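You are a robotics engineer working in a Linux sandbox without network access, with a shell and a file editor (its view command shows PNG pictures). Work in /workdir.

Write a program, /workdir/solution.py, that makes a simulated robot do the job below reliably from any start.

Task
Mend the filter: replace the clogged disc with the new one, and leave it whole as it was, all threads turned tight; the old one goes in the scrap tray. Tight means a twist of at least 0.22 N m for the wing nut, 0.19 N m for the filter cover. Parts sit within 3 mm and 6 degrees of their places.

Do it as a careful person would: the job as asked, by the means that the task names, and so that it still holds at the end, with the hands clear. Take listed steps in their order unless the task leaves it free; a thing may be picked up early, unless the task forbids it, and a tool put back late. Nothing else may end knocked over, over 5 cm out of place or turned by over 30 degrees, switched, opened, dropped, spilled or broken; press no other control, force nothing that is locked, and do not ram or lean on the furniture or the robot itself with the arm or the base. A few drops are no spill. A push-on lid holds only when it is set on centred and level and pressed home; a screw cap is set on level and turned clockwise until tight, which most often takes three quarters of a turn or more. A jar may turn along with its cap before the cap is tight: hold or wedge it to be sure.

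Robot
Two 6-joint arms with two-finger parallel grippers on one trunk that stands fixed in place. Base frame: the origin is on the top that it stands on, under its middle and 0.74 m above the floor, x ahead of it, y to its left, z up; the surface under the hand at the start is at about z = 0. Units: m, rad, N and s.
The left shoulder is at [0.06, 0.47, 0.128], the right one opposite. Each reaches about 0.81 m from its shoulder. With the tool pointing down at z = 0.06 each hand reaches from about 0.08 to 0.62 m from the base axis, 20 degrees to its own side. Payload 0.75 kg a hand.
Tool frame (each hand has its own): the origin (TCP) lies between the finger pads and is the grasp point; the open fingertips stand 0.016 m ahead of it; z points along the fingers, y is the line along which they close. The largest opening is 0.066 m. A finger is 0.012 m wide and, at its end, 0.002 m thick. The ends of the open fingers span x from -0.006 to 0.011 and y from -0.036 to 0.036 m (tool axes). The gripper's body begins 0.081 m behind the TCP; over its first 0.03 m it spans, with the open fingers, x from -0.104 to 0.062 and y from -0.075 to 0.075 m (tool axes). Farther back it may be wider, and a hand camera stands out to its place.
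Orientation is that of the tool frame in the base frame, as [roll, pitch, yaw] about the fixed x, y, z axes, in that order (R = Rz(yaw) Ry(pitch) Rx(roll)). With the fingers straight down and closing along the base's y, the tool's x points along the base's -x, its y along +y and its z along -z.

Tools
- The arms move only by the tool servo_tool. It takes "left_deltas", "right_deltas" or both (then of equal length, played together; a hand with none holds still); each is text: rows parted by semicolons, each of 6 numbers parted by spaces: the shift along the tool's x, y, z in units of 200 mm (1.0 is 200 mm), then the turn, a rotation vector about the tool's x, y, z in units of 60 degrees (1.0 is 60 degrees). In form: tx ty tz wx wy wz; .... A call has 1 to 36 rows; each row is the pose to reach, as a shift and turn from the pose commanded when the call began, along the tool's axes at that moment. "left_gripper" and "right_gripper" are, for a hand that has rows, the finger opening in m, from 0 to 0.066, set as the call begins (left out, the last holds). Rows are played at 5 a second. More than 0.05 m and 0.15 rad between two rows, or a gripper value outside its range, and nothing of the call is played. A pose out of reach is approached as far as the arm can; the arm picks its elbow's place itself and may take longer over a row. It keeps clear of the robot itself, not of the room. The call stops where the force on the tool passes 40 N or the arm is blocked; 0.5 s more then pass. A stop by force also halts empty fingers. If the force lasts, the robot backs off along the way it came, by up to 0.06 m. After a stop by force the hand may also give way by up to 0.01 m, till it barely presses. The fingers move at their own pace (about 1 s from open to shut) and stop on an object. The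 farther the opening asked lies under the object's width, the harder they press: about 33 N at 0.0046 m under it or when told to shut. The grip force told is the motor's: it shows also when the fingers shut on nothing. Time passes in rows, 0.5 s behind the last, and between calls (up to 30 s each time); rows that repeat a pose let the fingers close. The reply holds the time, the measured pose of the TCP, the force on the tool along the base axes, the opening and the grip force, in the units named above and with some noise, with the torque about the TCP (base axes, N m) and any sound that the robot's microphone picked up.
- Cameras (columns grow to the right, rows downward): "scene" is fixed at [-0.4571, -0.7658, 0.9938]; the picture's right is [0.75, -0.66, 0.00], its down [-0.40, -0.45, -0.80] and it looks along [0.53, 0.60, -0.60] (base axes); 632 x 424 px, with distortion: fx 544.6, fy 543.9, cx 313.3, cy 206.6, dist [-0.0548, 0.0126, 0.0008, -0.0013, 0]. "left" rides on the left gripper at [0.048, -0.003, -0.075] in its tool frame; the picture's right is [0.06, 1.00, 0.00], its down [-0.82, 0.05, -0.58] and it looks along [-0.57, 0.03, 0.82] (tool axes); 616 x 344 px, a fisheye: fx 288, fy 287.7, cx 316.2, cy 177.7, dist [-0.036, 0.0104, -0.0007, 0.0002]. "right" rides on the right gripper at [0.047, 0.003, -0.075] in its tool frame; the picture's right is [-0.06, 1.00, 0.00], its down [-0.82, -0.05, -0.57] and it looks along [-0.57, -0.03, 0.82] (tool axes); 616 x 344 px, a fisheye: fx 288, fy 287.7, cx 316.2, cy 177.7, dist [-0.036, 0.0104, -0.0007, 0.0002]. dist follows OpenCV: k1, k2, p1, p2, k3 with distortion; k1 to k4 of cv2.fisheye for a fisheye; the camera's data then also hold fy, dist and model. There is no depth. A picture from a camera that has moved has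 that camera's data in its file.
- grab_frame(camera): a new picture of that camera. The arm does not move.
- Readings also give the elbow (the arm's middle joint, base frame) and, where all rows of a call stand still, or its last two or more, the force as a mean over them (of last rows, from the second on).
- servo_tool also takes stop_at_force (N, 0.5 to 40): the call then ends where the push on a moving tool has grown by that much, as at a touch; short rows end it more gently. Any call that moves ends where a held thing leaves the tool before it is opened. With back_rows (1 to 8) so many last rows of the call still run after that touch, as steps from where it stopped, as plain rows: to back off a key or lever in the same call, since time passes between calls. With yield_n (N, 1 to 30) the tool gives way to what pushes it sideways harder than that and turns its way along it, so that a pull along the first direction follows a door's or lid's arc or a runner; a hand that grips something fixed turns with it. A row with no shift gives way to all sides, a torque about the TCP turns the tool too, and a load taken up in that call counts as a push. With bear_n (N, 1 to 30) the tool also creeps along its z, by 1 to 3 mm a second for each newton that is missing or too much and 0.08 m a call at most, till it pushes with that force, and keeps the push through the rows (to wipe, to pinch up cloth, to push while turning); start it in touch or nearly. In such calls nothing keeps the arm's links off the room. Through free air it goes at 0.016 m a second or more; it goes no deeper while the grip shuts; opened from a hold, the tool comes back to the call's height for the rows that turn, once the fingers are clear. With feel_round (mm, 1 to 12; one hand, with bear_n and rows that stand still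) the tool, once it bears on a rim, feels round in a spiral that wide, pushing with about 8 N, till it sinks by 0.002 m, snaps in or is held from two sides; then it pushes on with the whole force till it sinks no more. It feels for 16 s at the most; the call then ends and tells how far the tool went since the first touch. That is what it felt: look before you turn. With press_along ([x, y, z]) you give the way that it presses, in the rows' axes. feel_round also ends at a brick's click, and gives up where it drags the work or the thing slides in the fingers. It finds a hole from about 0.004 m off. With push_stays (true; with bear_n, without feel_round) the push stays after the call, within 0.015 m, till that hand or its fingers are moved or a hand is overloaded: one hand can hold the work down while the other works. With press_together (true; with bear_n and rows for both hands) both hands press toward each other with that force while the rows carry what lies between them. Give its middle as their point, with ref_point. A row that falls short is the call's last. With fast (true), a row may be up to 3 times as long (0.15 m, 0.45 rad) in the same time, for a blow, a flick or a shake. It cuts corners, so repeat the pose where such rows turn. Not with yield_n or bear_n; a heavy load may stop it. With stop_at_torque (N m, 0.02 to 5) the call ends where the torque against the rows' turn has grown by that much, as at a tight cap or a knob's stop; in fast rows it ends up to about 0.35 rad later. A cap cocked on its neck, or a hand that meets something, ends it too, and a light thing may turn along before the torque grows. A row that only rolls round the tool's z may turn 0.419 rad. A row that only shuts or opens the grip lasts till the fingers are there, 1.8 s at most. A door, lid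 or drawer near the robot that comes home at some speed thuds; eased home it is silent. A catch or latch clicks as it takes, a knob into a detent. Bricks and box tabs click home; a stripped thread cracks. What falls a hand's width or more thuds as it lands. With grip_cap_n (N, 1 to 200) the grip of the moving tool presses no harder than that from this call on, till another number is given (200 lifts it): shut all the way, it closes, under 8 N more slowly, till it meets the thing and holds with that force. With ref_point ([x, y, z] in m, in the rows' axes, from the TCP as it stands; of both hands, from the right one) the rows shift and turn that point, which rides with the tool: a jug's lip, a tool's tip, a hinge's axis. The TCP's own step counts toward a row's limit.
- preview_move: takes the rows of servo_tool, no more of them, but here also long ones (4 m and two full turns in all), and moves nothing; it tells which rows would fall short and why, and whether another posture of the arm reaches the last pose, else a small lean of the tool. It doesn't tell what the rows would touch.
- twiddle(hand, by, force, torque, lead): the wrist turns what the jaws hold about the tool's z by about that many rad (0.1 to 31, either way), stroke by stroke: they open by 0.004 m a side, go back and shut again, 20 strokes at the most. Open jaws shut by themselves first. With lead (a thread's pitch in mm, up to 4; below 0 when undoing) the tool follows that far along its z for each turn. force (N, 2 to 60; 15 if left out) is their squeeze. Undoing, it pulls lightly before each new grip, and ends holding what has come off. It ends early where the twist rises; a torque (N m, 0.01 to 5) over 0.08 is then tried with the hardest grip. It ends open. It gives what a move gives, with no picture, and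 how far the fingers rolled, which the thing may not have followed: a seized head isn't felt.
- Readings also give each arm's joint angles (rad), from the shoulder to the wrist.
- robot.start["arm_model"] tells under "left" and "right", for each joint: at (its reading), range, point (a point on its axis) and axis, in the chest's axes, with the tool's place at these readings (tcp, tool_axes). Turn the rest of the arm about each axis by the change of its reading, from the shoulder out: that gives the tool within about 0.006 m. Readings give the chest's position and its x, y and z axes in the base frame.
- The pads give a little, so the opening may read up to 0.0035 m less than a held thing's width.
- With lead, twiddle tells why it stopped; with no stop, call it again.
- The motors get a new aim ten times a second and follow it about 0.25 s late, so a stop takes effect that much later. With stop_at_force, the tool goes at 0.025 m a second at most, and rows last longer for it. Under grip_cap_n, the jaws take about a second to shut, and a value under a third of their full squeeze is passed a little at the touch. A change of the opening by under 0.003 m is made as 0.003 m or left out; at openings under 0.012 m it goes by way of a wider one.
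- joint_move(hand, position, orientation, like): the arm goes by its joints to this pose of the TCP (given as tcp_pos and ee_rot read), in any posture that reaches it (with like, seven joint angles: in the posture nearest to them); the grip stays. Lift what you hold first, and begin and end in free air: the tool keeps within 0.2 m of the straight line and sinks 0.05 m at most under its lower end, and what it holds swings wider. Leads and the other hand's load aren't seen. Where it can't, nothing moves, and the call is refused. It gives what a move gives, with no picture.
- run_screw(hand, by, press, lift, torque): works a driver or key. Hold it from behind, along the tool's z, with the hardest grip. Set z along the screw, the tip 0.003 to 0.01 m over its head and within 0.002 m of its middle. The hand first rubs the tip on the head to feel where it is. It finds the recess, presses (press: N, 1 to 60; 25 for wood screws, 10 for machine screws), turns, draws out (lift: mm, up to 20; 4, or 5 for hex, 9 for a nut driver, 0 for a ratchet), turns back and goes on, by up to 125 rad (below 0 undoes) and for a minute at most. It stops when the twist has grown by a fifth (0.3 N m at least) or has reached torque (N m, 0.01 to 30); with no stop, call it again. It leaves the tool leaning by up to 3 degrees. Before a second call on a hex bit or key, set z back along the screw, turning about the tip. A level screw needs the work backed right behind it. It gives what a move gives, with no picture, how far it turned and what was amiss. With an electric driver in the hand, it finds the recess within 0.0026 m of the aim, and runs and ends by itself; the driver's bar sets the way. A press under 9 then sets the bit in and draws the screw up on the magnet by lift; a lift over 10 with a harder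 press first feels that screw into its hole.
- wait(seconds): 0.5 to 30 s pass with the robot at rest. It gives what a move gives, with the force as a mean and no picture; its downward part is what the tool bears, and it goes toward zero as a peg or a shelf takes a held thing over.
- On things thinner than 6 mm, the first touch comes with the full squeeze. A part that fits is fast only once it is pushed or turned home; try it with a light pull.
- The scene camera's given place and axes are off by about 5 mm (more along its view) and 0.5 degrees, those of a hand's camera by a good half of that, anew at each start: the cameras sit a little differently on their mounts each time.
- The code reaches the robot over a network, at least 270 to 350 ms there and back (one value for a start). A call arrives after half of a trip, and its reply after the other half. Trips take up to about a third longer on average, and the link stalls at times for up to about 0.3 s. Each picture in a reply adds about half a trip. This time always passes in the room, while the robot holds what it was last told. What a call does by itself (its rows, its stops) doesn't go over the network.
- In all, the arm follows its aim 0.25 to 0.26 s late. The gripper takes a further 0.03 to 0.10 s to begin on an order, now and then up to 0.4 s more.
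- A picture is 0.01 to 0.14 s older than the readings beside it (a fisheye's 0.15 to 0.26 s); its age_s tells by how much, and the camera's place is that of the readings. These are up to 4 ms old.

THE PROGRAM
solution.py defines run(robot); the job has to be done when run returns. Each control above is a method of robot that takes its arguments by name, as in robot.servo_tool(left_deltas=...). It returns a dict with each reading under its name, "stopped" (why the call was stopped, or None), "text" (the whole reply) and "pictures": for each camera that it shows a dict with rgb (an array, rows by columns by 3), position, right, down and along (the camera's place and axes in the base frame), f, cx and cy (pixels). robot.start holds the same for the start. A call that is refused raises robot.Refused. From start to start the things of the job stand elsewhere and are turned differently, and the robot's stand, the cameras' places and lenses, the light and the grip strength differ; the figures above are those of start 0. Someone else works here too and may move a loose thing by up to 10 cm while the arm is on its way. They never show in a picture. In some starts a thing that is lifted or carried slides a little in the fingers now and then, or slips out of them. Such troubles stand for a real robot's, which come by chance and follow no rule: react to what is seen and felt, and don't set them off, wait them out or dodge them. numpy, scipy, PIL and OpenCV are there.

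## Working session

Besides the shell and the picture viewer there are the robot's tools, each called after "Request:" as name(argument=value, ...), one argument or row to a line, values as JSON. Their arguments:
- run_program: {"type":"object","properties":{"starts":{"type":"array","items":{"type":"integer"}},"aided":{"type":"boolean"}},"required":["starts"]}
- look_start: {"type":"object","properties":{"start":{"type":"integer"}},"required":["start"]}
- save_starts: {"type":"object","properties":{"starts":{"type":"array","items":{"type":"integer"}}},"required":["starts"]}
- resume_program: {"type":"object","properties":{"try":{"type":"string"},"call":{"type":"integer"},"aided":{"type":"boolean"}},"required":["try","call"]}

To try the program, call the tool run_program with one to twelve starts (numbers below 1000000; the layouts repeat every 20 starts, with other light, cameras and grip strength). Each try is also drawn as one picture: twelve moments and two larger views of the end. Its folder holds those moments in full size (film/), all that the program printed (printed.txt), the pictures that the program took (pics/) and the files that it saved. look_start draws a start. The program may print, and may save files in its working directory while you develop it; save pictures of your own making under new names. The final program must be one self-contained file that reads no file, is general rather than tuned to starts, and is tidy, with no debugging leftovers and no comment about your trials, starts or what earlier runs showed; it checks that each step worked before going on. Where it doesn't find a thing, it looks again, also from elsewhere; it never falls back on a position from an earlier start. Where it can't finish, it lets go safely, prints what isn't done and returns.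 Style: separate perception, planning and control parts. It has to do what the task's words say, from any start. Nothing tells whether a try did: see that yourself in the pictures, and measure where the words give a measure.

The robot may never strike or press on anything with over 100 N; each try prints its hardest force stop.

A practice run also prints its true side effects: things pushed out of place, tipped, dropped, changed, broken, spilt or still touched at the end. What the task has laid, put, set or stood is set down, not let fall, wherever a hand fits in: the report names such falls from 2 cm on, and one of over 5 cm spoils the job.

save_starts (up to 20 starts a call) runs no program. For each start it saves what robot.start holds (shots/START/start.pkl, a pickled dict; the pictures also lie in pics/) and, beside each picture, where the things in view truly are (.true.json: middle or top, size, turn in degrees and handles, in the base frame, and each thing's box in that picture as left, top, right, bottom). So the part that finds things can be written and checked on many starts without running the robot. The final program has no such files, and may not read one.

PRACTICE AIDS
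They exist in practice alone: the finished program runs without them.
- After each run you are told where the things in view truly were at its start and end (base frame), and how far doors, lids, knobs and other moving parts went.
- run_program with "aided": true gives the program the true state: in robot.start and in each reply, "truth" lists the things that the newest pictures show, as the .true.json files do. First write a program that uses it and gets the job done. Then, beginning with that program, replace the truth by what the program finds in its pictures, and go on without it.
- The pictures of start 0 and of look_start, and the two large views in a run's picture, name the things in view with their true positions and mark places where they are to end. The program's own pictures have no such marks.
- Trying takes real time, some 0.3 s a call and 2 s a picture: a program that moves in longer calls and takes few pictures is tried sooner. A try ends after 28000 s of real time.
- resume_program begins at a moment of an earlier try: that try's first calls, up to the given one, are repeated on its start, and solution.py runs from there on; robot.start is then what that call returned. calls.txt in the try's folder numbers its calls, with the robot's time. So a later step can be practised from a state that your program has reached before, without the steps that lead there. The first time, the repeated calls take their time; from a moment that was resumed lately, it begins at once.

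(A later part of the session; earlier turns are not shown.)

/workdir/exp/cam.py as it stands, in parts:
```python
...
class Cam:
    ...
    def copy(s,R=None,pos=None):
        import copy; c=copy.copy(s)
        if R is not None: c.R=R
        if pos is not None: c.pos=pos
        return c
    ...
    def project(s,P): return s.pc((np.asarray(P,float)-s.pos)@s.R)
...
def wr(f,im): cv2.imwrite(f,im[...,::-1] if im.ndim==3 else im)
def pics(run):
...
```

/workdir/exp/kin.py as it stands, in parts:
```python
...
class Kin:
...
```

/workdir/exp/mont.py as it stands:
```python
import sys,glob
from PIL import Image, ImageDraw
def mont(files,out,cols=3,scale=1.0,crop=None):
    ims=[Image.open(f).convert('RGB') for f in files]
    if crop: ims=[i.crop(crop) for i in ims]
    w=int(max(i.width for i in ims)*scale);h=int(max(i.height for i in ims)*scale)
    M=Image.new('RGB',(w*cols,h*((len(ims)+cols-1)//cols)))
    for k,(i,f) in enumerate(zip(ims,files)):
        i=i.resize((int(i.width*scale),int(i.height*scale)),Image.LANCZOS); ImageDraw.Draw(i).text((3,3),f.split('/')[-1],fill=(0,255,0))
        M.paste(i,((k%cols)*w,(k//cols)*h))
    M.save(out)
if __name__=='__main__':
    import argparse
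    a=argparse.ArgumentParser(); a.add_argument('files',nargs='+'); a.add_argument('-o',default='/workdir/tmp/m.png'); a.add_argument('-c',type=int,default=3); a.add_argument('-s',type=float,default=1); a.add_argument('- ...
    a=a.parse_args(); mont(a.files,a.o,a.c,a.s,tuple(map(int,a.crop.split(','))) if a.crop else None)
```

Request:
run_program(
  starts=[2,6,15],
  aided=true,
)

```text
start 2: the program ran to its end; ended at 140 s after 96 calls; force stops 0; side effects: none; picture: runs/004_start2/film.png
truly, at the start (base frame, m): disc middle [0.109, 0.02, 0.007], turned -26.0 degrees; yellow disc middle [0.24, 0.05, 0.087], turned -90.0 degrees; blue disc middle [0.24, 0.05, 0.101], turned -90.0 degrees; yellow disc middle [0.24, 0.05, 0.115], turned -90.0 degrees; blue disc middle [0.24, 0.05, 0.129], turned -90.0 degrees; pressure ring middle [0.24, 0.05, 0.142], turned -90.0 degrees; wing nut middle [0.24, 0.05, 0.158], turned -90.0 degrees; filter cover middle [0.24, 0.05, 0.124], turned -90.0 degrees; clogged disc middle [0.24, 0.05, 0.073], turned -90.0 degrees; scrap tray top [0.31, -0.22, 0.004], turned -90.0 degrees; scrap tray middle [0.31, -0.22, 0.013], turned -90.0 degrees; leaflet middle [0.504, 0.003, 0.133], turned -92.0 degrees
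truly, at the end (base frame, m): disc middle [0.109, 0.02, 0.007], turned -26.0 degrees; yellow disc middle [0.24, 0.05, 0.087], turned -90.0 degrees; blue disc middle [0.24, 0.05, 0.101], turned -90.0 degrees; yellow disc middle [0.24, 0.05, 0.115], turned -90.0 degrees; blue disc middle [0.24, 0.05, 0.129], turned -90.0 degrees; pressure ring middle [0.24, 0.05, 0.142], turned -90.0 degrees; filter cover middle [0.24, 0.05, 0.124], turned -90.0 degrees; clogged disc middle [0.24, 0.05, 0.073], turned -90.0 degrees; scrap tray top [0.31, -0.22, 0.004], turned -90.0 degrees; scrap tray middle [0.31, -0.22, 0.013], turned -90.0 degrees; leaflet middle [0.504, 0.003, 0.133], turned -92.0 degrees
    0.0875 0.026  0.4726]
81 servo_tool  t=119.6 p=[0.2014, -0.1482, 0.2597] F=[1.3, 3.5, 2.9] M=[0.13, -0.02, 0.05] w=0.0659 g=0.0 q=[ 1.157 -0.023  1.492  0.002  1.67   2.086] stop=None pics=[] real=2.3 ["right joints allow a turn about the tool's z of: [0.873, -5.061]"]
82 wait  t=121.0 p=[0.2014, -0.1482, 0.2597] F=[1.2, 3.5, 2.3] M=[0.18, -0.02, 0.04] w=0.0659 g=0.1 q=[ 1.157 -0.023  1.492  0.002  1.67   2.089] stop=None pics=[] real=0.9 []
grab_frame taken
[ 1.4     1.8    -0.3     0.072   0.0954  0.1601]
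84 servo_tool  t=125.7 p=[0.1505, -0.1507, 0.1491] F=[1.5, 4.2, 2.4] M=[-0.19, 0.1, -0.06] w=0.0659 g=0.0 q=[ 1.297 -0.047  1.894 -0.005  1.306  0.016] stop=None pics=[] real=3.5 ["right joints allow a turn about the tool's z of: [2.967, -2.967]"]
85 wait  t=127.2 p=[0.1504, -0.1507, 0.149] F=[0.8, 5.7, 2.3] M=[-0.23, 0.1, -0.05] w=0.0659 g=0.0 q=[ 1.299 -0.047  1.894 -0.005  1.306  0.014] stop=None pics=[] real=1.4 []
grab_frame taken
[ 0.4    -0.7    -1.     -0.5842 -0.1652 -0.6669]
87 servo_tool  t=129.3 p=[0.1501, -0.1497, 0.1179] F=[1.1, 7.8, 0.3] M=[-0.16, -0.01, 0.04] w=0.0659 g=0.1 q=[ 1.293 -0.255  2.285  0.01   0.689 -0.014] stop=None pics=[] real=1.6 ["right joints allow a turn about the tool's z of: [2.967, -2.967]"]
88 wait  t=130.8 p=[0.1501, -0.1498, 0.1178] F=[1.5, 8.0, 0.7] M=[-0.23, 0.01, -0.02] w=0.0659 g=0.0 q=[ 1.293 -0.258  2.292  0.012  0.679 -0.014] stop=None pics=[] real=1.2 []
grab_frame taken
[ 0.1     0.2    -2.2    -0.326   0.3935  0.2681]
90 servo_tool  t=133.0 p=[0.1941, -0.1048, 0.2558] F=[-3.1, -5.9, -3.9] M=[0.14, 0.0, 0.0] w=0.0659 g=0.0 q=[ 1.218 -0.19   1.758  0.     1.121  0.   ] stop=None pics=[] real=1.5 ["right joints allow a turn about the tool's z of: [2.967, -2.967]"]
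91 wait  t=134.4 p=[0.1947, -0.104, 0.2568] F=[-3.0, -6.8, -4.5] M=[0.2, -0.03, 0.0] w=0.0659 g=0.1 q=[ 1.218 -0.188  1.751  0.     1.126  0.   ] stop=None pics=[] real=1.3 []
grab_frame taken
[-5.3    -4.      6.8     0.9407 -0.3746  0.4398]
93 servo_tool  t=137.2 p=[0.2203, -0.2963, 0.1163] F=[4.1, 6.1, 0.7] M=[-0.06, 0.12, -0.03] w=0.0659 g=0.0 q=[ 0.82  -0.323  2.288  0.007  1.185  0.003] stop=None pics=[] real=2.0 ["right joints allow a turn about the tool's z of: [2.967, -2.967]"]
94 wait  t=138.7 p=[0.2203, -0.2973, 0.1156] F=[4.1, 5.9, 0.5] M=[-0.1, 0.11, -0.04] w=0.0659 g=0.0 q=[ 0.817 -0.323  2.292  0.007  1.185  0.003] stop=None pics=[] real=1.2 []
grab_frame taken
[ 0.3     2.7    -4.4    -0.1981  0.7076 -0.2595]
grab_frame taken

start 6: the program ran to its end; ended at 136 s after 96 calls; force stops 0; side effects: none; picture: runs/004_start6/film.png
truly, at the start (base frame, m): disc middle [0.129, -0.241, 0.007], turned 97.0 degrees; yellow disc middle [0.29, 0.0, 0.087], turned -90.0 degrees; blue disc middle [0.29, 0.0, 0.101], turned -90.0 degrees; yellow disc middle [0.29, 0.0, 0.115], turned -90.0 degrees; blue disc middle [0.29, 0.0, 0.129], turned -90.0 degrees; pressure ring middle [0.29, 0.0, 0.142], turned -90.0 degrees; wing nut middle [0.29, 0.0, 0.158], turned -90.0 degrees; filter cover middle [0.29, 0.0, 0.124], turned -90.0 degrees; clogged disc middle [0.29, 0.0, 0.073], turned -90.0 degrees; scrap tray top [0.36, -0.27, 0.004], turned -90.0 degrees; scrap tray middle [0.36, -0.27, 0.013], turned -90.0 degrees; thumb nut middle [0.245, 0.65, 0.009], turned -90.0 degrees; drilled log middle [0.325, 0.695, 0.036], turned -90.0 degrees; drilled log middle [0.405, 0.695, 0.036], turned -90.0 degrees; leaflet middle [0.568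, -0.103, 0.133], turned -97.0 degrees; thumb nut middle [0.245, 0.71, 0.009], turned -90.0 degrees
truly, at the end (base frame, m): disc middle [0.129, -0.241, 0.007], turned 97.0 degrees; yellow disc middle [0.29, 0.0, 0.087], turned -90.0 degrees; blue disc middle [0.29, 0.0, 0.101], turned -90.0 degrees; yellow disc middle [0.29, 0.0, 0.115], turned -90.0 degrees; blue disc middle [0.29, 0.0, 0.129], turned -90.0 degrees; pressure ring middle [0.29, 0.0, 0.142], turned -90.0 degrees; wing nut middle [0.29, 0.0, 0.158], turned -90.0 degrees; filter cover middle [0.29, 0.0, 0.124], turned -90.0 degrees; clogged disc middle [0.29, 0.0, 0.073], turned -90.0 degrees; scrap tray top [0.36, -0.27, 0.004], turned -90.0 degrees; scrap tray middle [0.36, -0.27, 0.013], turned -90.0 degrees; leaflet middle [0.568, -0.103, 0.133], turned -97.0 degrees; thumb nut middle [0.245, 0.65, 0.009], turned -90.0 degrees
   0.3121 -0.3253  0.4724]
81 servo_tool  t=116.7 p=[0.2013, -0.148, 0.2592] F=[1.9, 6.0, 5.0] M=[0.05, -0.08, 0.01] w=0.066 g=0.0 q=[ 1.155 -0.021  1.494  0.003  1.67   2.087] stop=None pics=[] real=1.6 ["right joints allow a turn about the tool's z of: [0.873, -5.061]"]
82 wait  t=118.1 p=[0.2012, -0.148, 0.2592] F=[2.5, 4.5, 3.9] M=[0.05, -0.07, 0.04] w=0.066 g=0.0 q=[ 1.155 -0.021  1.494  0.003  1.67   2.089] stop=None pics=[] real=0.9 []
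grab_frame taken
[ 1.2     2.     -0.8     0.0379  0.1415  0.1019]
84 servo_tool  t=122.6 p=[0.1519, -0.1506, 0.1491] F=[2.6, 6.0, 3.1] M=[-0.23, 0.01, 0.02] w=0.066 g=0.2 q=[ 1.293 -0.044  1.89  -0.003  1.311  0.012] stop=None pics=[] real=3.5 ["right joints allow a turn about the tool's z of: [2.967, -2.967]"]
85 wait  t=124.1 p=[0.1517, -0.1506, 0.1489] F=[1.5, 7.0, 3.2] M=[-0.14, -0.01, 0.02] w=0.066 g=0.0 q=[ 1.293 -0.044  1.89  -0.003  1.309  0.01 ] stop=None pics=[] real=1.3 []
grab_frame taken
[ 1.7    -0.6    -1.1    -0.8278  0.0246 -0.8406]
87 servo_tool  t=126.2 p=[0.1488, -0.1503, 0.1183] F=[3.4, 7.6, 0.0] M=[-0.11, 0.06, -0.01] w=0.066 g=0.1 q=[ 1.3   -0.26   2.292  0.     0.684 -0.005] stop=None pics=[] real=1.9 ["right joints allow a turn about the tool's z of: [2.967, -2.967]"]
88 wait  t=127.6 p=[0.1486, -0.1507, 0.1183] F=[3.3, 8.8, 1.1] M=[-0.22, 0.11, -0.01] w=0.066 g=0.1 q=[ 1.3   -0.264  2.295  0.     0.679 -0.003] stop=None pics=[] real=0.9 []
grab_frame taken
[-1.4    -0.7    -1.7    -0.3165  0.0018  0.3228]
90 servo_tool  t=129.7 p=[0.1974, -0.1048, 0.2517] F=[-2.8, -7.1, -5.2] M=[0.14, -0.07, -0.03] w=0.066 g=0.1 q=[ 1.206 -0.183  1.761  0.01   1.115 -0.012] stop=None pics=[] real=1.2 ["right joints allow a turn about the tool's z of: [2.967, -2.967]"]
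91 wait  t=131.2 p=[0.1975, -0.1038, 0.2531] F=[-3.2, -7.3, -5.5] M=[0.19, -0.05, -0.02] w=0.066 g=0.0 q=[ 1.206 -0.182  1.754  0.01   1.121 -0.012] stop=None pics=[] real=1.1 []
grab_frame taken
[-2.5    -3.8     3.1     0.7631 -0.0329  0.2825]
93 servo_tool  t=133.7 p=[0.2213, -0.2928, 0.1209] F=[4.7, 5.9, 0.5] M=[0.16, -0.07, -0.03] w=0.066 g=0.0 q=[ 0.824 -0.323  2.272  0.009  1.194  0.002] stop=None pics=[] real=1.9 ["right joints allow a turn about the tool's z of: [2.967, -2.967]"]
94 wait  t=135.1 p=[0.2211, -0.2945, 0.1195] F=[4.8, 6.8, 0.4] M=[0.11, -0.04, -0.06] w=0.066 g=0.0 q=[ 0.82  -0.323  2.278  0.009  1.194  0.   ] stop=None pics=[] real=1.4 []
grab_frame taken
[ 1.1     5.5    -0.5     0.1289  0.5548 -0.1168]
grab_frame taken

start 15: the program ran to its end; ended at 145 s after 97 calls; force stops 0; side effects: none; picture: runs/004_start15/film.png
truly, at the start (base frame, m): disc middle [0.158, -0.024, 0.007], turned -144.0 degrees; yellow disc middle [0.24, 0.05, 0.087], turned -90.0 degrees; blue disc middle [0.24, 0.05, 0.101], turned -90.0 degrees; yellow disc middle [0.24, 0.05, 0.115], turned -90.0 degrees; blue disc middle [0.24, 0.05, 0.129], turned -90.0 degrees; pressure ring middle [0.24, 0.05, 0.142], turned -90.0 degrees; wing nut middle [0.24, 0.05, 0.158], turned -90.0 degrees; filter cover middle [0.24, 0.05, 0.124], turned -90.0 degrees; clogged disc middle [0.24, 0.05, 0.073], turned -90.0 degrees; scrap tray top [0.31, -0.22, 0.004], turned -90.0 degrees; scrap tray middle [0.31, -0.22, 0.013], turned -90.0 degrees; leaflet middle [0.53, 0.089, 0.133], turned -90.0 degrees
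truly, at the end (base frame, m): disc middle [0.158, -0.024, 0.007], turned -144.0 degrees; yellow disc middle [0.24, 0.05, 0.087], turned -90.0 degrees; blue disc middle [0.24, 0.05, 0.101], turned -90.0 degrees; yellow disc middle [0.24, 0.05, 0.115], turned -90.0 degrees; blue disc middle [0.24, 0.05, 0.129], turned -90.0 degrees; pressure ring middle [0.24, 0.05, 0.142], turned -90.0 degrees; wing nut middle [0.24, 0.05, 0.158], turned -90.0 degrees; filter cover middle [0.24, 0.05, 0.124], turned -90.0 degrees; clogged disc middle [0.24, 0.05, 0.073], turned -90.0 degrees; scrap tray top [0.31, -0.22, 0.004], turned -90.0 degrees; scrap tray middle [0.31, -0.22, 0.013], turned -90.0 degrees
1322 -0.2783  0.3642]
82 servo_tool  t=124.4 p=[0.2001, -0.1468, 0.2604] F=[0.0, 2.9, 3.5] M=[-0.05, -0.03, -0.01] w=0.0659 g=0.1 q=[ 1.159 -0.024  1.492  0.007  1.665  2.089] stop=None pics=[] real=2.2 ["right joints allow a turn about the tool's z of: [0.873, -5.061]"]
83 wait  t=125.9 p=[0.2001, -0.1468, 0.2604] F=[1.2, 3.5, 3.1] M=[-0.03, -0.06, 0.02] w=0.0659 g=0.1 q=[ 1.159 -0.024  1.492  0.007  1.665  2.091] stop=None pics=[] real=1.1 []
grab_frame taken
[0.1    3.2    0.4    0.5371 0.1406 0.1657]
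85 servo_tool  t=130.6 p=[0.1515, -0.1488, 0.1482] F=[2.9, 6.6, 2.8] M=[-0.19, 0.11, -0.04] w=0.0659 g=0.1 q=[ 1.295 -0.042  1.89  -0.002  1.302  0.017] stop=None pics=[] real=2.9 ["right joints allow a turn about the tool's z of: [2.967, -2.967]"]
86 wait  t=132.1 p=[0.151, -0.1495, 0.147] F=[3.5, 7.5, 3.1] M=[-0.18, 0.08, -0.04] w=0.0659 g=0.0 q=[ 1.295 -0.042  1.895 -0.002  1.299  0.016] stop=None pics=[] real=0.9 []
grab_frame taken
[ 1.      0.5    -3.     -0.5206  0.0563 -0.9497]
88 servo_tool  t=134.4 p=[0.1493, -0.1496, 0.1197] F=[1.3, 8.9, 0.9] M=[-0.16, -0.01, 0.0] w=0.0659 g=0.0 q=[ 1.297 -0.26   2.285  0.005  0.693 -0.012] stop=None pics=[] real=1.9 ["right joints allow a turn about the tool's z of: [2.967, -2.967]"]
89 wait  t=136.0 p=[0.1492, -0.1499, 0.1194] F=[1.5, 8.4, 1.6] M=[-0.27, 0.03, 0.01] w=0.0659 g=0.1 q=[ 1.297 -0.262  2.288  0.005  0.688 -0.012] stop=None pics=[] real=1.6 []
grab_frame taken
[-0.8     0.1    -0.6    -0.4519  0.157   0.5537]
91 servo_tool  t=138.2 p=[0.1973, -0.1064, 0.2517] F=[-2.5, -6.5, -5.0] M=[0.16, -0.06, -0.03] w=0.0659 g=0.1 q=[ 1.206 -0.194  1.773  0.007  1.105 -0.01 ] stop=None pics=[] real=1.8 ["right joints allow a turn about the tool's z of: [2.967, -2.967]"]
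92 wait  t=139.7 p=[0.1991, -0.1058, 0.2533] F=[-2.1, -7.0, -5.7] M=[0.24, -0.06, 0.04] w=0.0659 g=0.1 q=[ 1.206 -0.187  1.759  0.002  1.119 -0.002] stop=None pics=[] real=1.3 []
grab_frame taken
[-0.9    -5.8     3.3     0.7612 -0.2015 -0.1361]
94 servo_tool  t=142.5 p=[0.2209, -0.2922, 0.1195] F=[4.4, 5.8, 0.1] M=[0.14, -0.08, -0.01] w=0.0659 g=0.0 q=[ 0.827 -0.325  2.278  0.01   1.185  0.002] stop=None pics=[] real=1.9 ["right joints allow a turn about the tool's z of: [2.967, -2.967]"]
95 wait  t=144.0 p=[0.2212, -0.2943, 0.119] F=[5.0, 6.1, -0.2] M=[0.14, -0.11, -0.03] w=0.0659 g=0.1 q=[ 0.82  -0.326  2.281  0.01   1.185 -0.003] stop=None pics=[] real=1.4 []
grab_frame taken
[ 1.2     5.7    -1.      0.4987  0.3644  0.3329]
grab_frame taken
```

```bash
cd /workdir && python3 exp/mont.py $(ls runs/004_start6/pics/*.png | grep -v /000_ | head -30) -c 5 -s 0.62
```

```text
(no output)
```

View /workdir/tmp/m.png

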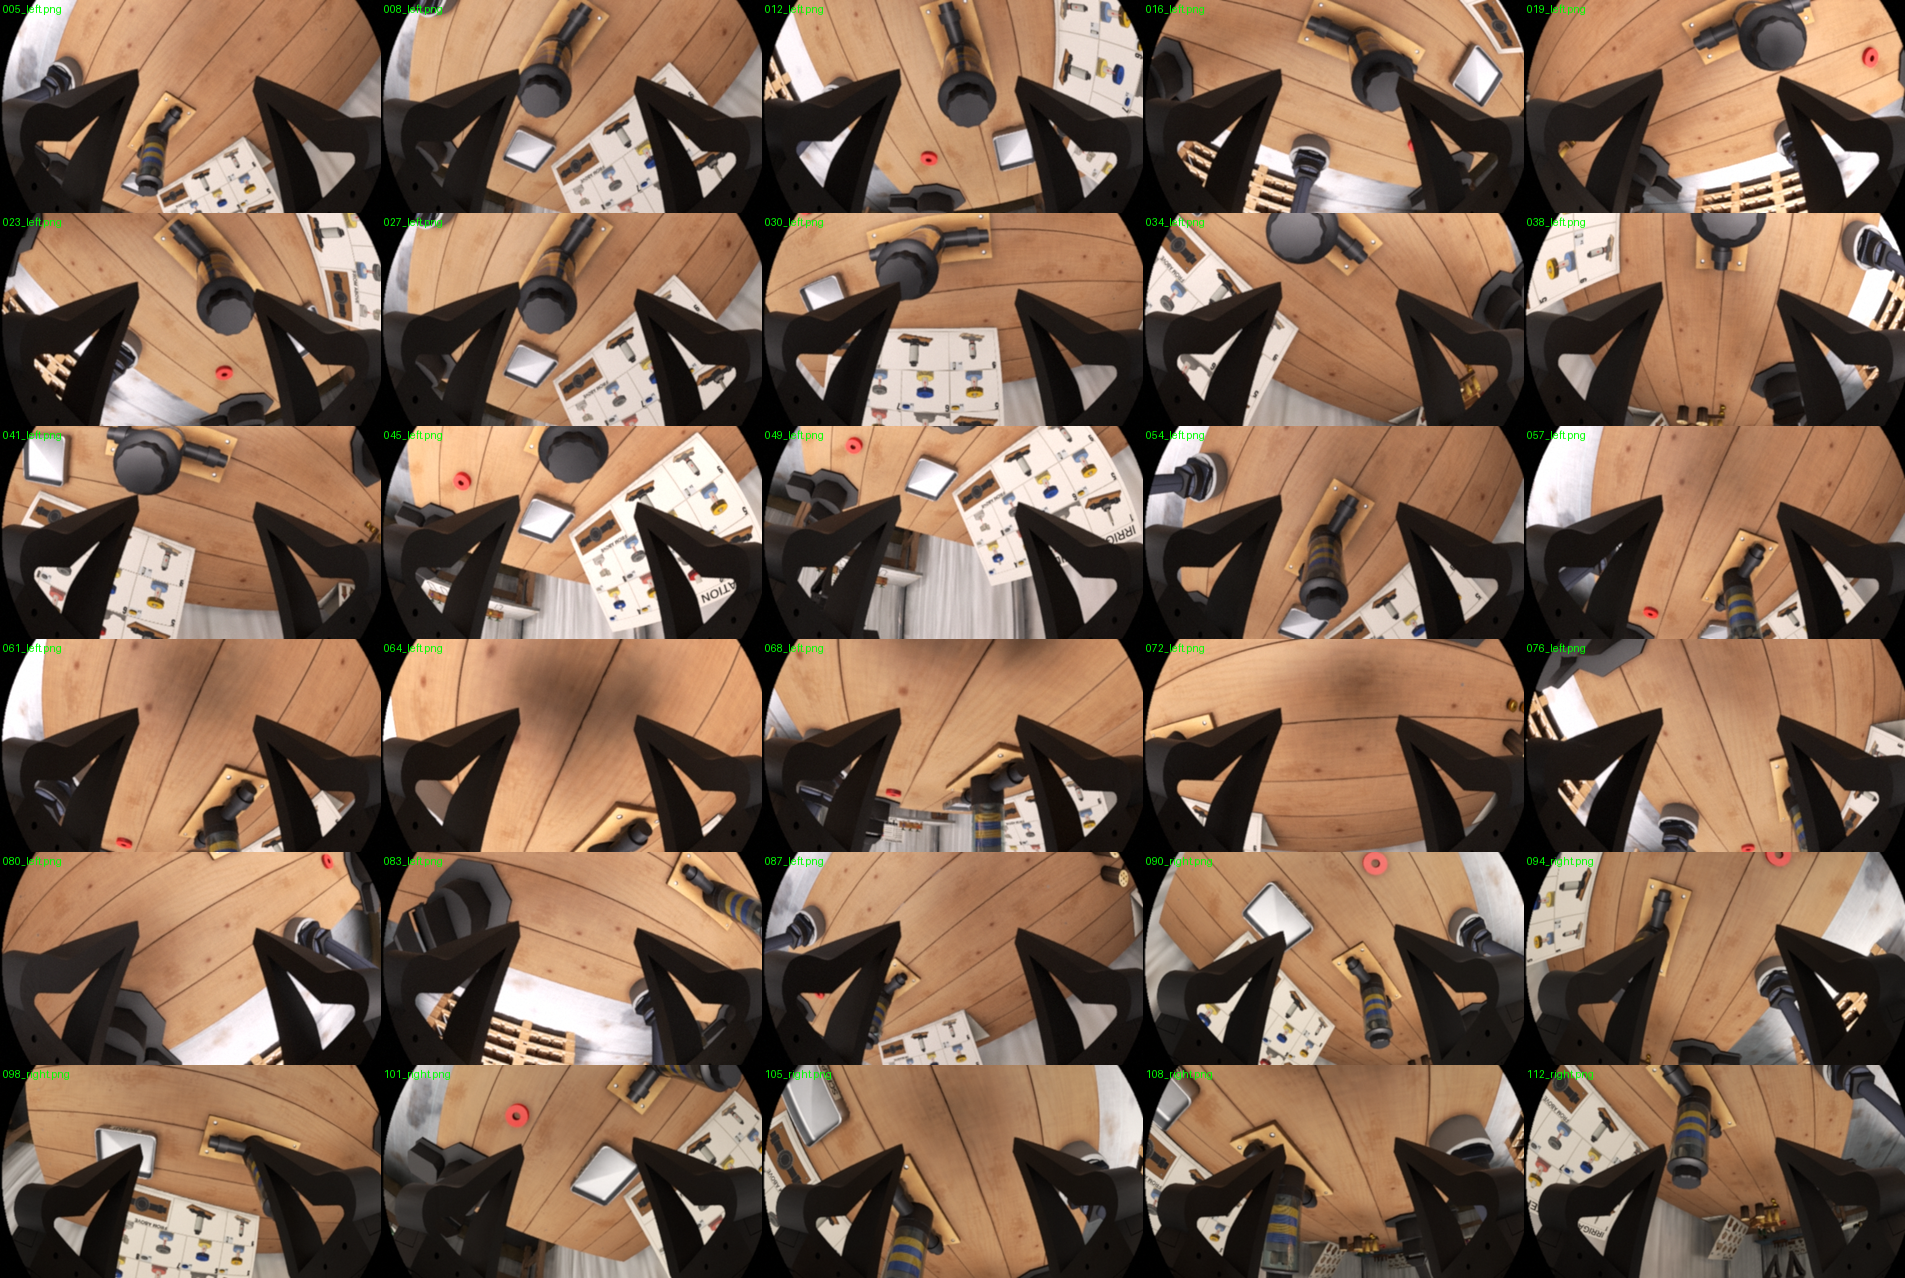

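```bash
cd /workdir && cat >> exp/cam.py <<'EOF'
def ortho(c,img,x0=-0.1,x1=0.5,y0=-0.4,y1=0.5,res=0.001,z=0.0,interp=cv2.INTER_LINEAR):
    X,Y=np.meshgrid(np.arange(x0,x1,res),np.arange(y0,y1,res),indexing='ij')
    uv=c.project(np.stack([X,Y,0*X+z],-1)).astype(np.float32)
    return cv2.remap(img,uv[...,0],uv[...,1],interp)
EOF
python3 -c "
import sys; sys.path.insert(0,'exp')
from cam import *
out=[]
for run in ['004_start6','004_start2']:
  P=pics(run); row=[]
  for k in [0,13,14]:
    c=P[k]
    g=np.log(c.rgb.astype(np.float32).mean(2)+8)
    o=ortho(c,g,y0=-0.15); h=cv2.GaussianBlur(o,(0,0),1)-cv2.GaussianBlur(o,(0,0),6)
    row.append(np.clip(128+h*2500,0,255).astype(np.uint8))
  out.append(np.hstack(row))
wr('tmp/m.png',np.vstack(out))
"

```

```text
(no output)
```

View /workdir/tmp/m.png

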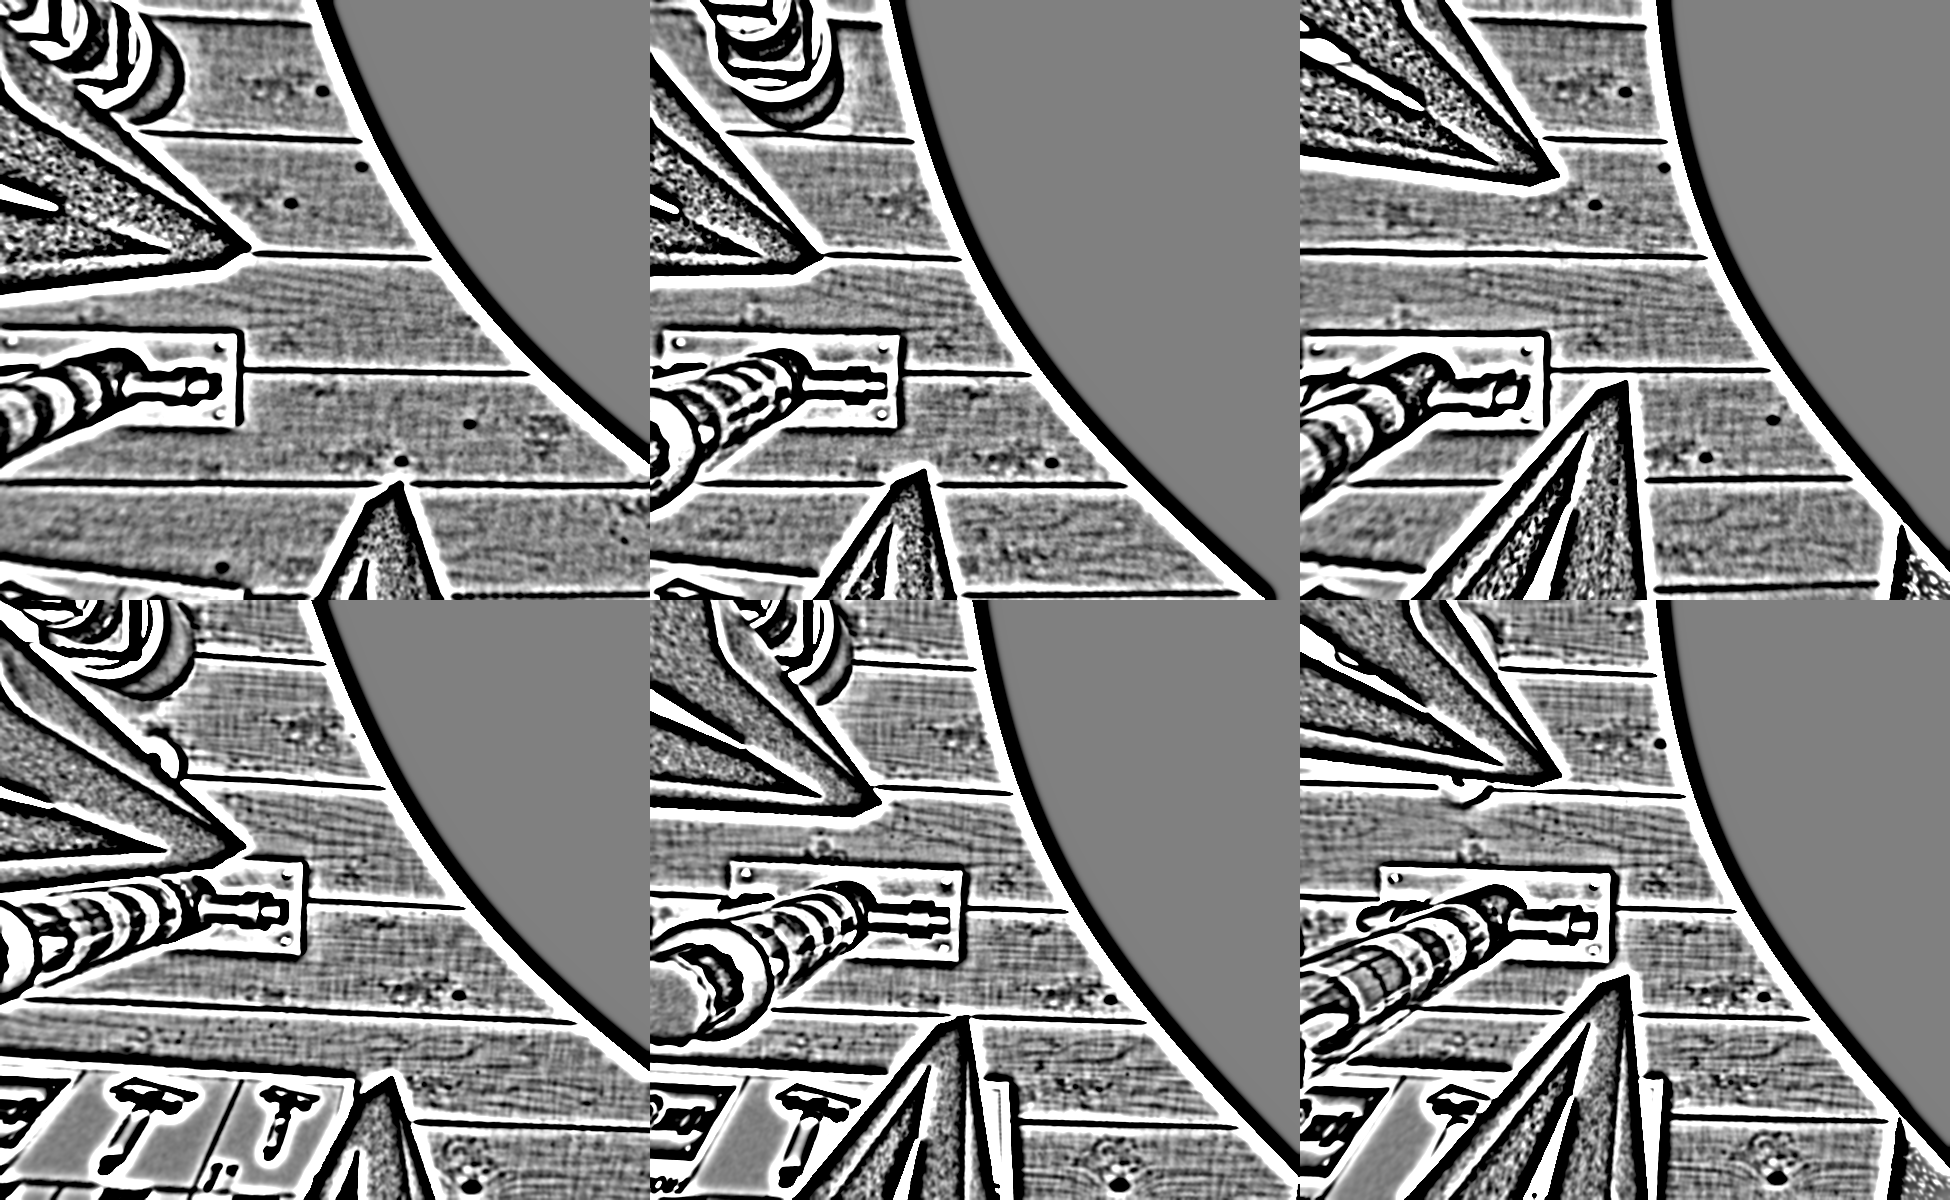

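```bash
cd /workdir && cat > exp/ba.py <<'EOF'
import sys,time
from cam import *
from kin import *
from scipy.optimize import least_squares
from scipy.sparse import lil_matrix
np.set_printoptions(precision=3,suppress=True,linewidth=170)
RES=0.001
X0,X1,Y0,Y1=-0.1,0.6,-0.55,0.6
GX,GY=np.meshgrid(np.arange(X0,X1,RES),np.arange(Y0,Y1,RES),indexing='ij')
G=np.stack([GX,GY,0*GX],-1)
def wood(rgb):
    f=cv2.GaussianBlur(rgb.astype(np.float32),(0,0),1.2)+2
    r,g,b=f[...,0],f[...,1],f[...,2]
    m=(r/g>1.15)&(r/g<1.9)&(g/b>1.08)&(r>45)
    m=cv2.morphologyEx(m.astype(np.uint8),cv2.MORPH_CLOSE,np.ones((5,5),np.uint8))
    m=cv2.erode(m,np.ones((7,7),np.uint8),borderValue=0)
    return m
def tex(c,f):
    if not hasattr(c,'m'):
        c.m=wood(c.rgb); c.g=np.log(c.rgb[...,:2].astype(np.float32).mean(2)+8)
    Gs=G[::4,::4]
    uv=c.project(Gs).astype(np.float32)
    mx,my=np.meshgrid(np.arange(G.shape[1],dtype=np.float32)/4,np.arange(G.shape[0],dtype=np.float32)/4)
    uv=c.project(G).astype(np.float32)
    o=cv2.remap(c.g,uv[...,0],uv[...,1],cv2.INTER_LINEAR); m=cv2.remap(c.m,uv[...,0],uv[...,1],cv2.INTER_NEAREST).astype(np.float32)
    d=G-c.pos; dist=np.linalg.norm(d,axis=-1)
    m*=(dist**2/c.pos[2]/c.fx<0.003)
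    # hide the board
    for z in [0,0.012]:
        P=c.pos+d*(1-z/c.pos[2]); m*=~((np.abs(P[...,0]-f[0])<0.055)&(np.abs(P[...,1]-f[1])<0.13))
    b=lambda s: cv2.GaussianBlur(o*m,(0,0),s)/(cv2.GaussianBlur(m,(0,0),s)+1e-6)
    h=(b(1.0)-b(5))*m
    h=np.tanh(h/0.03)
    return h.astype(np.float32),m
def match(A,B,R,half=20,step=24):
    (ha,ma),(hb,mb)=A,B
    both=cv2.boxFilter(ma*mb,-1,(2*half+1,2*half+1))
    out=[]
    for i in range(half+R,ha.shape[0]-half-R,step):
        for j in range(half+R,ha.shape[1]-half-R,step):
            if both[i,j]<0.8: continue
            s=cv2.matchTemplate(hb[i-half-R:i+half+R+1,j-half-R:j+half+R+1],ha[i-half:i+half+1,j-half:j+half+1],cv2.TM_CCOEFF_NORMED)
            a,b=np.unravel_index(s.argmax(),s.shape)
            if s[a,b]<0.5 or not(0<a<2*R and 0<b<2*R): continue
            w=s[a-1:a+2,b-1:b+2]
            g=np.array([w[2,1]-w[0,1],w[1,2]-w[1,0]])/2
            H=-np.array([[w[2,1]+w[0,1]-2*w[1,1],(w[2,2]+w[0,0]-w[0,2]-w[2,0])/4],[0,w[1,2]+w[1,0]-2*w[1,1]]]);H[1,0]=H[0,1]
            ev,V=np.linalg.eigh(H)
            if ev[0]<=1e-4: continue
            d=np.linalg.solve(H,g)
            if np.abs(d).max()>1: continue
            W=(V*np.sqrt(ev/(1.05-s[a,b]))).T
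            out.append((G[i,j],G[i,j]+RES*np.r_[np.array([a-R,b-R])+d,0],W))
    return out
def apply(c,x):
    D=Rot.from_rotvec(x[3:]).as_matrix()
    return c.copy(R=D@c.R,pos=c.pos+x[:3])
def solve(P,f,x=None,radii=(25,10,4,3)):
    n=len(P); x=np.zeros((n,6)) if x is None else x
    for R in radii:
        C=[apply(c,v) for c,v in zip(P,x)]
        T=[tex(c,f) for c in C]
        I=[];J=[];ra=[];rb=[];W=[]
        for i in range(n):
            for j in range(i):
                if (T[i][1]*T[j][1]).sum()<8000: continue
                for a,b,w in match(T[i],T[j],R,step=40 if R>8 else 28):
                    I.append(i);J.append(j);ra.append((a-C[i].pos)@C[i].R);rb.append((b-C[j].pos)@C[j].R);W.append(w)
        I,J,ra,rb,W=map(np.array,(I,J,ra,rb,W))
        R0=np.array([c.R for c in P]);p0=np.array([c.pos for c in P])
        def pt(x,I,r):
            Rm=Rot.from_rotvec(x[:,3:]).as_matrix()@R0; p=p0+x[:,:3]
            d=np.einsum('nij,nj->ni',Rm[I],r); v=d*(-p[I,2]/d[:,2])[:,None]
            Pj=np.zeros((len(I),2,3));Pj[:,0,0]=Pj[:,1,1]=1;Pj[:,:,2]=-d[:,:2]/d[:,2:]
            S=np.zeros((len(I),3,3));S[:,0,1]=v[:,2];S[:,0,2]=-v[:,1];S[:,1,0]=-v[:,2];S[:,1,2]=v[:,0];S[:,2,0]=v[:,1];S[:,2,1]=-v[:,0]
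            return (p[I]+v)[:,:2],np.concatenate([Pj,Pj@S],2)
        for it in range(15):
            a,Ja=pt(x,I,ra);b,Jb=pt(x,J,rb)
            e=np.einsum('nij,nj->ni',W,a-b)/RES; sc=max(0.3,R*0.3*0.7**it)
            w=1/(1+(e**2).sum(1)/sc**2)
            Ja=W@Ja/RES;Jb=-W@Jb/RES
            H=np.zeros((n,n,6,6));g=np.zeros((n,6))
            for (U,Ju) in((I,Ja),(J,Jb)):
                np.add.at(g,U,np.einsum('n,nij,ni->nj',w,Ju,e))
                for (V,Jv) in((I,Ja),(J,Jb)): np.add.at(H,(U,V),np.einsum('n,nij,nik->njk',w,Ju,Jv))
            H=H.transpose(0,2,1,3).reshape(6*n,6*n)/sc**2/4;g=g.ravel()/sc**2/4
            # keep the mean height: no shrinking
            pr=np.tile(np.r_[[1/0.008**2]*3,[1/0.06**2]*3],n)
            hz=np.zeros((n,6));hz[:,2]=1;hz=hz.ravel()*1e5
            dx=-np.linalg.solve(H+np.diag(pr)+np.outer(hz,hz),g+pr*x.ravel()+hz*(hz@x.ravel())).reshape(n,6)
            x=x.copy(); x[:,:3]+=dx[:,:3]; x[:,3:]=(Rot.from_rotvec(dx[:,3:])*Rot.from_rotvec(x[:,3:])).as_rotvec()
        print(R,len(I),'inl',(w>0.5).mean(),'med mm',np.median(np.linalg.norm(a-b,axis=1))*1000,flush=True)
    cnt=np.bincount(np.r_[I,J],np.r_[w,w],n)
    return x,cnt
if __name__=='__main__':
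    run=sys.argv[1]
    P=[c for c in pics(run) if c.name!='scene']
    f=[t for c in P for t in c.truth if t['name']=='filter cover'][0]['centre']
    x,cnt=solve(P,f)
    pickle.dump((x,cnt),open(f'/workdir/tmp/ba_{run}.pkl','wb'))
    for c,v,k in zip(P,x,cnt):
        print(c.name[0],np.array(c.read[c.name+'_joint angles'])[Kin.IDX],v[:3]*1000,np.degrees(v[3:]),int(k))
EOF
cd exp; export OMP_NUM_THREADS=1; (time python3 ba.py 004_start6 > ../tmp/o6.txt) 2>&1 | grep real & python3 ba.py 004_start2 > ../tmp/o2.txt; wait; cat ../tmp/o6.txt ../tmp/o2.txt
```

```text
real	0m42.252s
25 8980 inl 0.6680400890868596 med mm 0.4904500531678292
10 9770 inl 0.8438075742067553 med mm 0.3539981777165098
4 19169 inl 0.826647190776775 med mm 0.3580668252404968
3 18996 inl 0.8210149505158981 med mm 0.3568985313897753
l [ 1.016 -0.305  1.66  -0.01   1.798  0.014] [ 1.934 -3.347  0.864] [ 2.382 -0.909  1.835] 1199
l [ 1.07   0.522  0.696  0.     1.922 -0.003] [ 0.059 -3.91  -0.183] [ 2.247 -0.988  2.027] 786
l [ 1.079  0.529  0.714  0.     1.895 -0.873] [-3.62  -1.747  0.332] [ 2.177 -1.144  1.998] 905
l [ 1.08   0.529  0.742  0.     1.873 -1.745] [-4.03   1.746 -0.245] [ 2.063 -1.155  1.884] 938
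l [ 1.082  0.529  0.744 -0.005  1.88  -2.62 ] [-1.875  4.534 -1.315] [ 1.992 -1.112  1.883] 1262
l [ 1.08   0.529  0.73   0.002  1.888 -1.325] [-4.318 -0.211 -0.233] [ 2.137 -1.152  1.924] 1040
l [1.079 0.529 0.724 0.    1.887 0.002] [ 0.041 -3.918 -0.368] [ 2.282 -1.014  1.962] 778
l [1.079 0.529 0.724 0.002 1.887 0.873] [ 3.215 -2.223 -1.79 ] [ 2.188 -0.949  1.901] 765
l [1.079 0.529 0.742 0.    1.873 1.742] [ 4.902  1.493 -3.311] [ 2.152 -0.859  1.892] 1016
l [1.079 0.529 0.735 0.002 1.888 2.621] [ 2.756  4.807 -3.2  ] [ 1.997 -0.941  1.965] 1091
l [1.08  0.529 0.735 0.002 1.88  1.311] [ 4.398 -0.038 -2.832] [ 2.141 -0.912  1.881] 726
l [ 1.121  0.372  0.997 -0.003  1.433  0.   ] [ 0.522 -3.162 -0.19 ] [ 1.951 -0.61   1.702] 427
l [1.117 0.279 0.955 0.002 1.396 0.   ] [-0.014 -3.256  0.218] [ 1.895 -0.36   1.869] 297
l [1.117 0.316 1.082 0.    1.923 0.   ] [ 0.522 -4.225 -0.338] [ 2.46  -1.412  1.671] 1032
l [ 1.25  -0.223  1.857 -0.002  1.539 -0.002] [ 2.025 -3.171  0.131] [ 2.156 -1.451  1.315] 1318
l [ 1.25  -0.197  2.131  0.     1.185 -0.002] [ 1.893 -2.884  0.097] [ 2.075 -1.296  0.823] 961
l [ 1.248 -0.07   2.25   0.     0.958 -0.003] [ 1.409 -2.892  0.146] [ 2.063 -1.154  0.427] 608
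l [ 1.25  -0.374  2.583 -0.009  0.431  0.007] [ 0.509 -2.858  0.035] [ 1.705 -0.276  0.233] 597
l [ 0.806 -0.398  2.236  0.012  1.295  0.677] [ 5.005 -0.519 -0.36 ] [ 2.432 -0.2    0.898] 865
l [ 0.929 -0.394  2.061  0.002  1.484 -1.044] [-1.842 -1.32   0.966] [ 2.338 -0.877  1.259] 1218
l [ 1.117 -0.648  2.122 -0.009  1.232 -2.62 ] [ 0.165  4.19  -3.664] [ 1.648 -0.53   1.359] 1200
l [ 1.107 -0.387  1.89   0.     1.632 -1.752] [-2.289  2.084  0.595] [ 2.092 -1.248  1.486] 845
l [ 0.791 -0.482  1.803  0.002  1.84   0.003] [ 2.39  -2.828  0.833] [ 2.507 -0.336  1.854] 1134
r [ 1.007 -0.333  1.742 -0.002  1.733  0.002] [-1.097  3.246  1.957] [-0.48  -1.523 -0.764] 643
r [ 1.162 -0.026  1.494  0.     1.677 -0.871] [-2.537  3.947  2.89 ] [-0.343 -1.539 -0.657] 1130
r [ 1.162 -0.021  1.491 -0.002  1.667  0.866] [-2.455  3.349  0.451] [-0.389 -1.629 -0.711] 1101
r [ 1.155 -0.021  1.494  0.003  1.67   2.089] [-2.203  3.541  1.446] [-0.5   -1.47  -0.649] 481
r [ 1.293 -0.044  1.89  -0.003  1.309  0.01 ] [-1.442  3.586  1.413] [-0.232 -1.525 -0.27 ] 730
r [ 1.3   -0.264  2.295  0.     0.679 -0.003] [-1.948  1.661  1.895] [-0.024 -1.058  0.022] 535
r [ 1.206 -0.182  1.754  0.01   1.121 -0.012] [-2.106  2.345  1.617] [-0.143 -1.149 -0.458] 800
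r [ 0.82  -0.323  2.278  0.009  1.194  0.   ] [0.029 1.979 2.143] [-0.633 -1.375 -0.155] 427
25 5690 inl 0.6293497363796133 med mm 0.37936356053228826
10 8067 inl 0.8162885831164002 med mm 0.25474103341324633
4 15377 inl 0.8535475060154777 med mm 0.2374883916593629
3 15295 inl 0.850670153644982 med mm 0.241018967352104
l [ 1.009 -0.293  1.646  0.     1.796  0.005] [ 3.176 -3.007  2.234] [ 1.574 -4.076  2.701] 1213
l [ 1.117  0.169  1.236 -0.002  1.726  0.005] [-1.013 -5.417  1.011] [ 1.097 -4.212  2.504] 558
l [ 1.129  0.223  1.204 -0.003  1.717 -0.876] [-3.596 -3.817  3.85 ] [ 1.011 -4.065  2.409] 869
l [ 1.129  0.225  1.203  0.002  1.714 -1.745] [-3.338 -0.771  5.001] [ 1.041 -3.871  2.392] 797
l [ 1.127  0.225  1.21   0.002  1.705 -2.618] [-0.953  0.913  3.63 ] [ 1.295 -3.758  2.339] 1392
l [ 1.129  0.225  1.21  -0.005  1.71  -1.318] [-4.035 -2.107  4.506] [ 1.011 -3.974  2.359] 810
l [ 1.127  0.225  1.213  0.002  1.719 -0.003] [-1.322 -5.462  0.385] [ 1.097 -4.323  2.36 ] 489
l [1.127 0.225 1.215 0.002 1.709 0.869] [ 1.685 -5.59  -1.524] [ 1.37  -4.297  2.316] 696
l [1.129 0.223 1.213 0.002 1.709 1.747] [ 3.79  -2.815 -1.958] [ 1.56  -4.102  2.387] 845
l [1.129 0.218 1.21  0.    1.71  2.616] [2.528 0.18  0.266] [ 1.459 -3.891  2.434] 973
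l [1.127 0.216 1.21  0.    1.709 1.316] [ 3.148 -4.596 -1.885] [ 1.448 -4.171  2.406] 600
l [ 1.169  0.105  1.372 -0.003  1.323  0.002] [-1.161 -5.195  2.266] [ 0.564 -3.207  2.074] 480
l [1.168 0.023 1.302 0.    1.306 0.   ] [-1.229 -5.488  4.497] [ 0.426 -2.578  2.425] 307
l [ 1.183  0.072  1.426  0.002  1.829 -0.003] [-0.515 -5.243  0.5  ] [ 1.224 -4.846  2.078] 1096
l [ 1.246 -0.22   1.859  0.002  1.538 -0.002] [ 1.958 -2.857  0.717] [ 0.732 -4.425  1.58 ] 1139
l [ 1.253 -0.201  2.135  0.003  1.182  0.003] [ 2.611 -1.809  0.335] [ 0.549 -3.911  0.464] 805
l [ 1.255 -0.07   2.25  -0.005  0.955  0.005] [ 2.038 -1.691 -0.111] [ 0.423 -3.546 -0.375] 471
l [ 1.244 -0.37   2.588 -0.003  0.426 -0.002] [ 0.436 -0.938  1.489] [-0.083 -1.843 -0.938] 492
l [ 0.803 -0.401  2.234  0.012  1.299  0.674] [ 7.862  1.148 -0.177] [ 2.522 -3.486  0.848] 606
l [ 0.929 -0.401  2.065  0.003  1.477 -1.042] [2.315 0.467 4.499] [ 1.754 -3.765  1.488] 844
l [ 1.112 -0.639  2.117 -0.005  1.243 -2.62 ] [2.148 4.62  3.638] [ 0.628 -2.558  1.753] 1063
l [ 1.112 -0.391  1.89  -0.002  1.627 -1.751] [1.199 2.411 5.417] [ 1.105 -3.787  2.107] 793
l [ 0.782 -0.478  1.799  0.005  1.843 -0.003] [ 5.481 -1.301  2.691] [ 2.471 -3.704  2.812] 1270
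r [ 1.002 -0.326  1.73  -0.005  1.745 -0.003] [-2.697  5.548 -6.371] [ 1.762 -0.719 -0.936] 506
r [ 1.166 -0.028  1.494 -0.007  1.67  -0.866] [-4.602  6.104 -5.852] [ 2.198 -0.352 -0.905] 768
r [ 1.161 -0.023  1.491  0.002  1.672  0.866] [-1.517  4.628 -4.696] [ 1.758 -0.39  -0.999] 581
r [ 1.157 -0.023  1.492  0.002  1.67   2.089] [-2.436  2.372 -2.707] [ 1.723 -0.078 -0.944] 411
r [ 1.299 -0.047  1.894 -0.005  1.306  0.014] [-3.79   6.634 -6.923] [ 2.051 -0.163 -1.122] 411
r [ 1.293 -0.258  2.292  0.012  0.679 -0.014] [-2.929  9.043 -4.25 ] [ 2.177 -0.057 -1.224] 254
r [ 1.218 -0.188  1.751  0.     1.126  0.   ] [-1.953 10.132 -2.15 ] [ 1.992 -0.165 -1.091] 516
r [ 0.817 -0.323  2.292  0.007  1.185  0.003] [-3.288  3.904 -8.327] [ 1.62  -1.127 -1.214] 283
```

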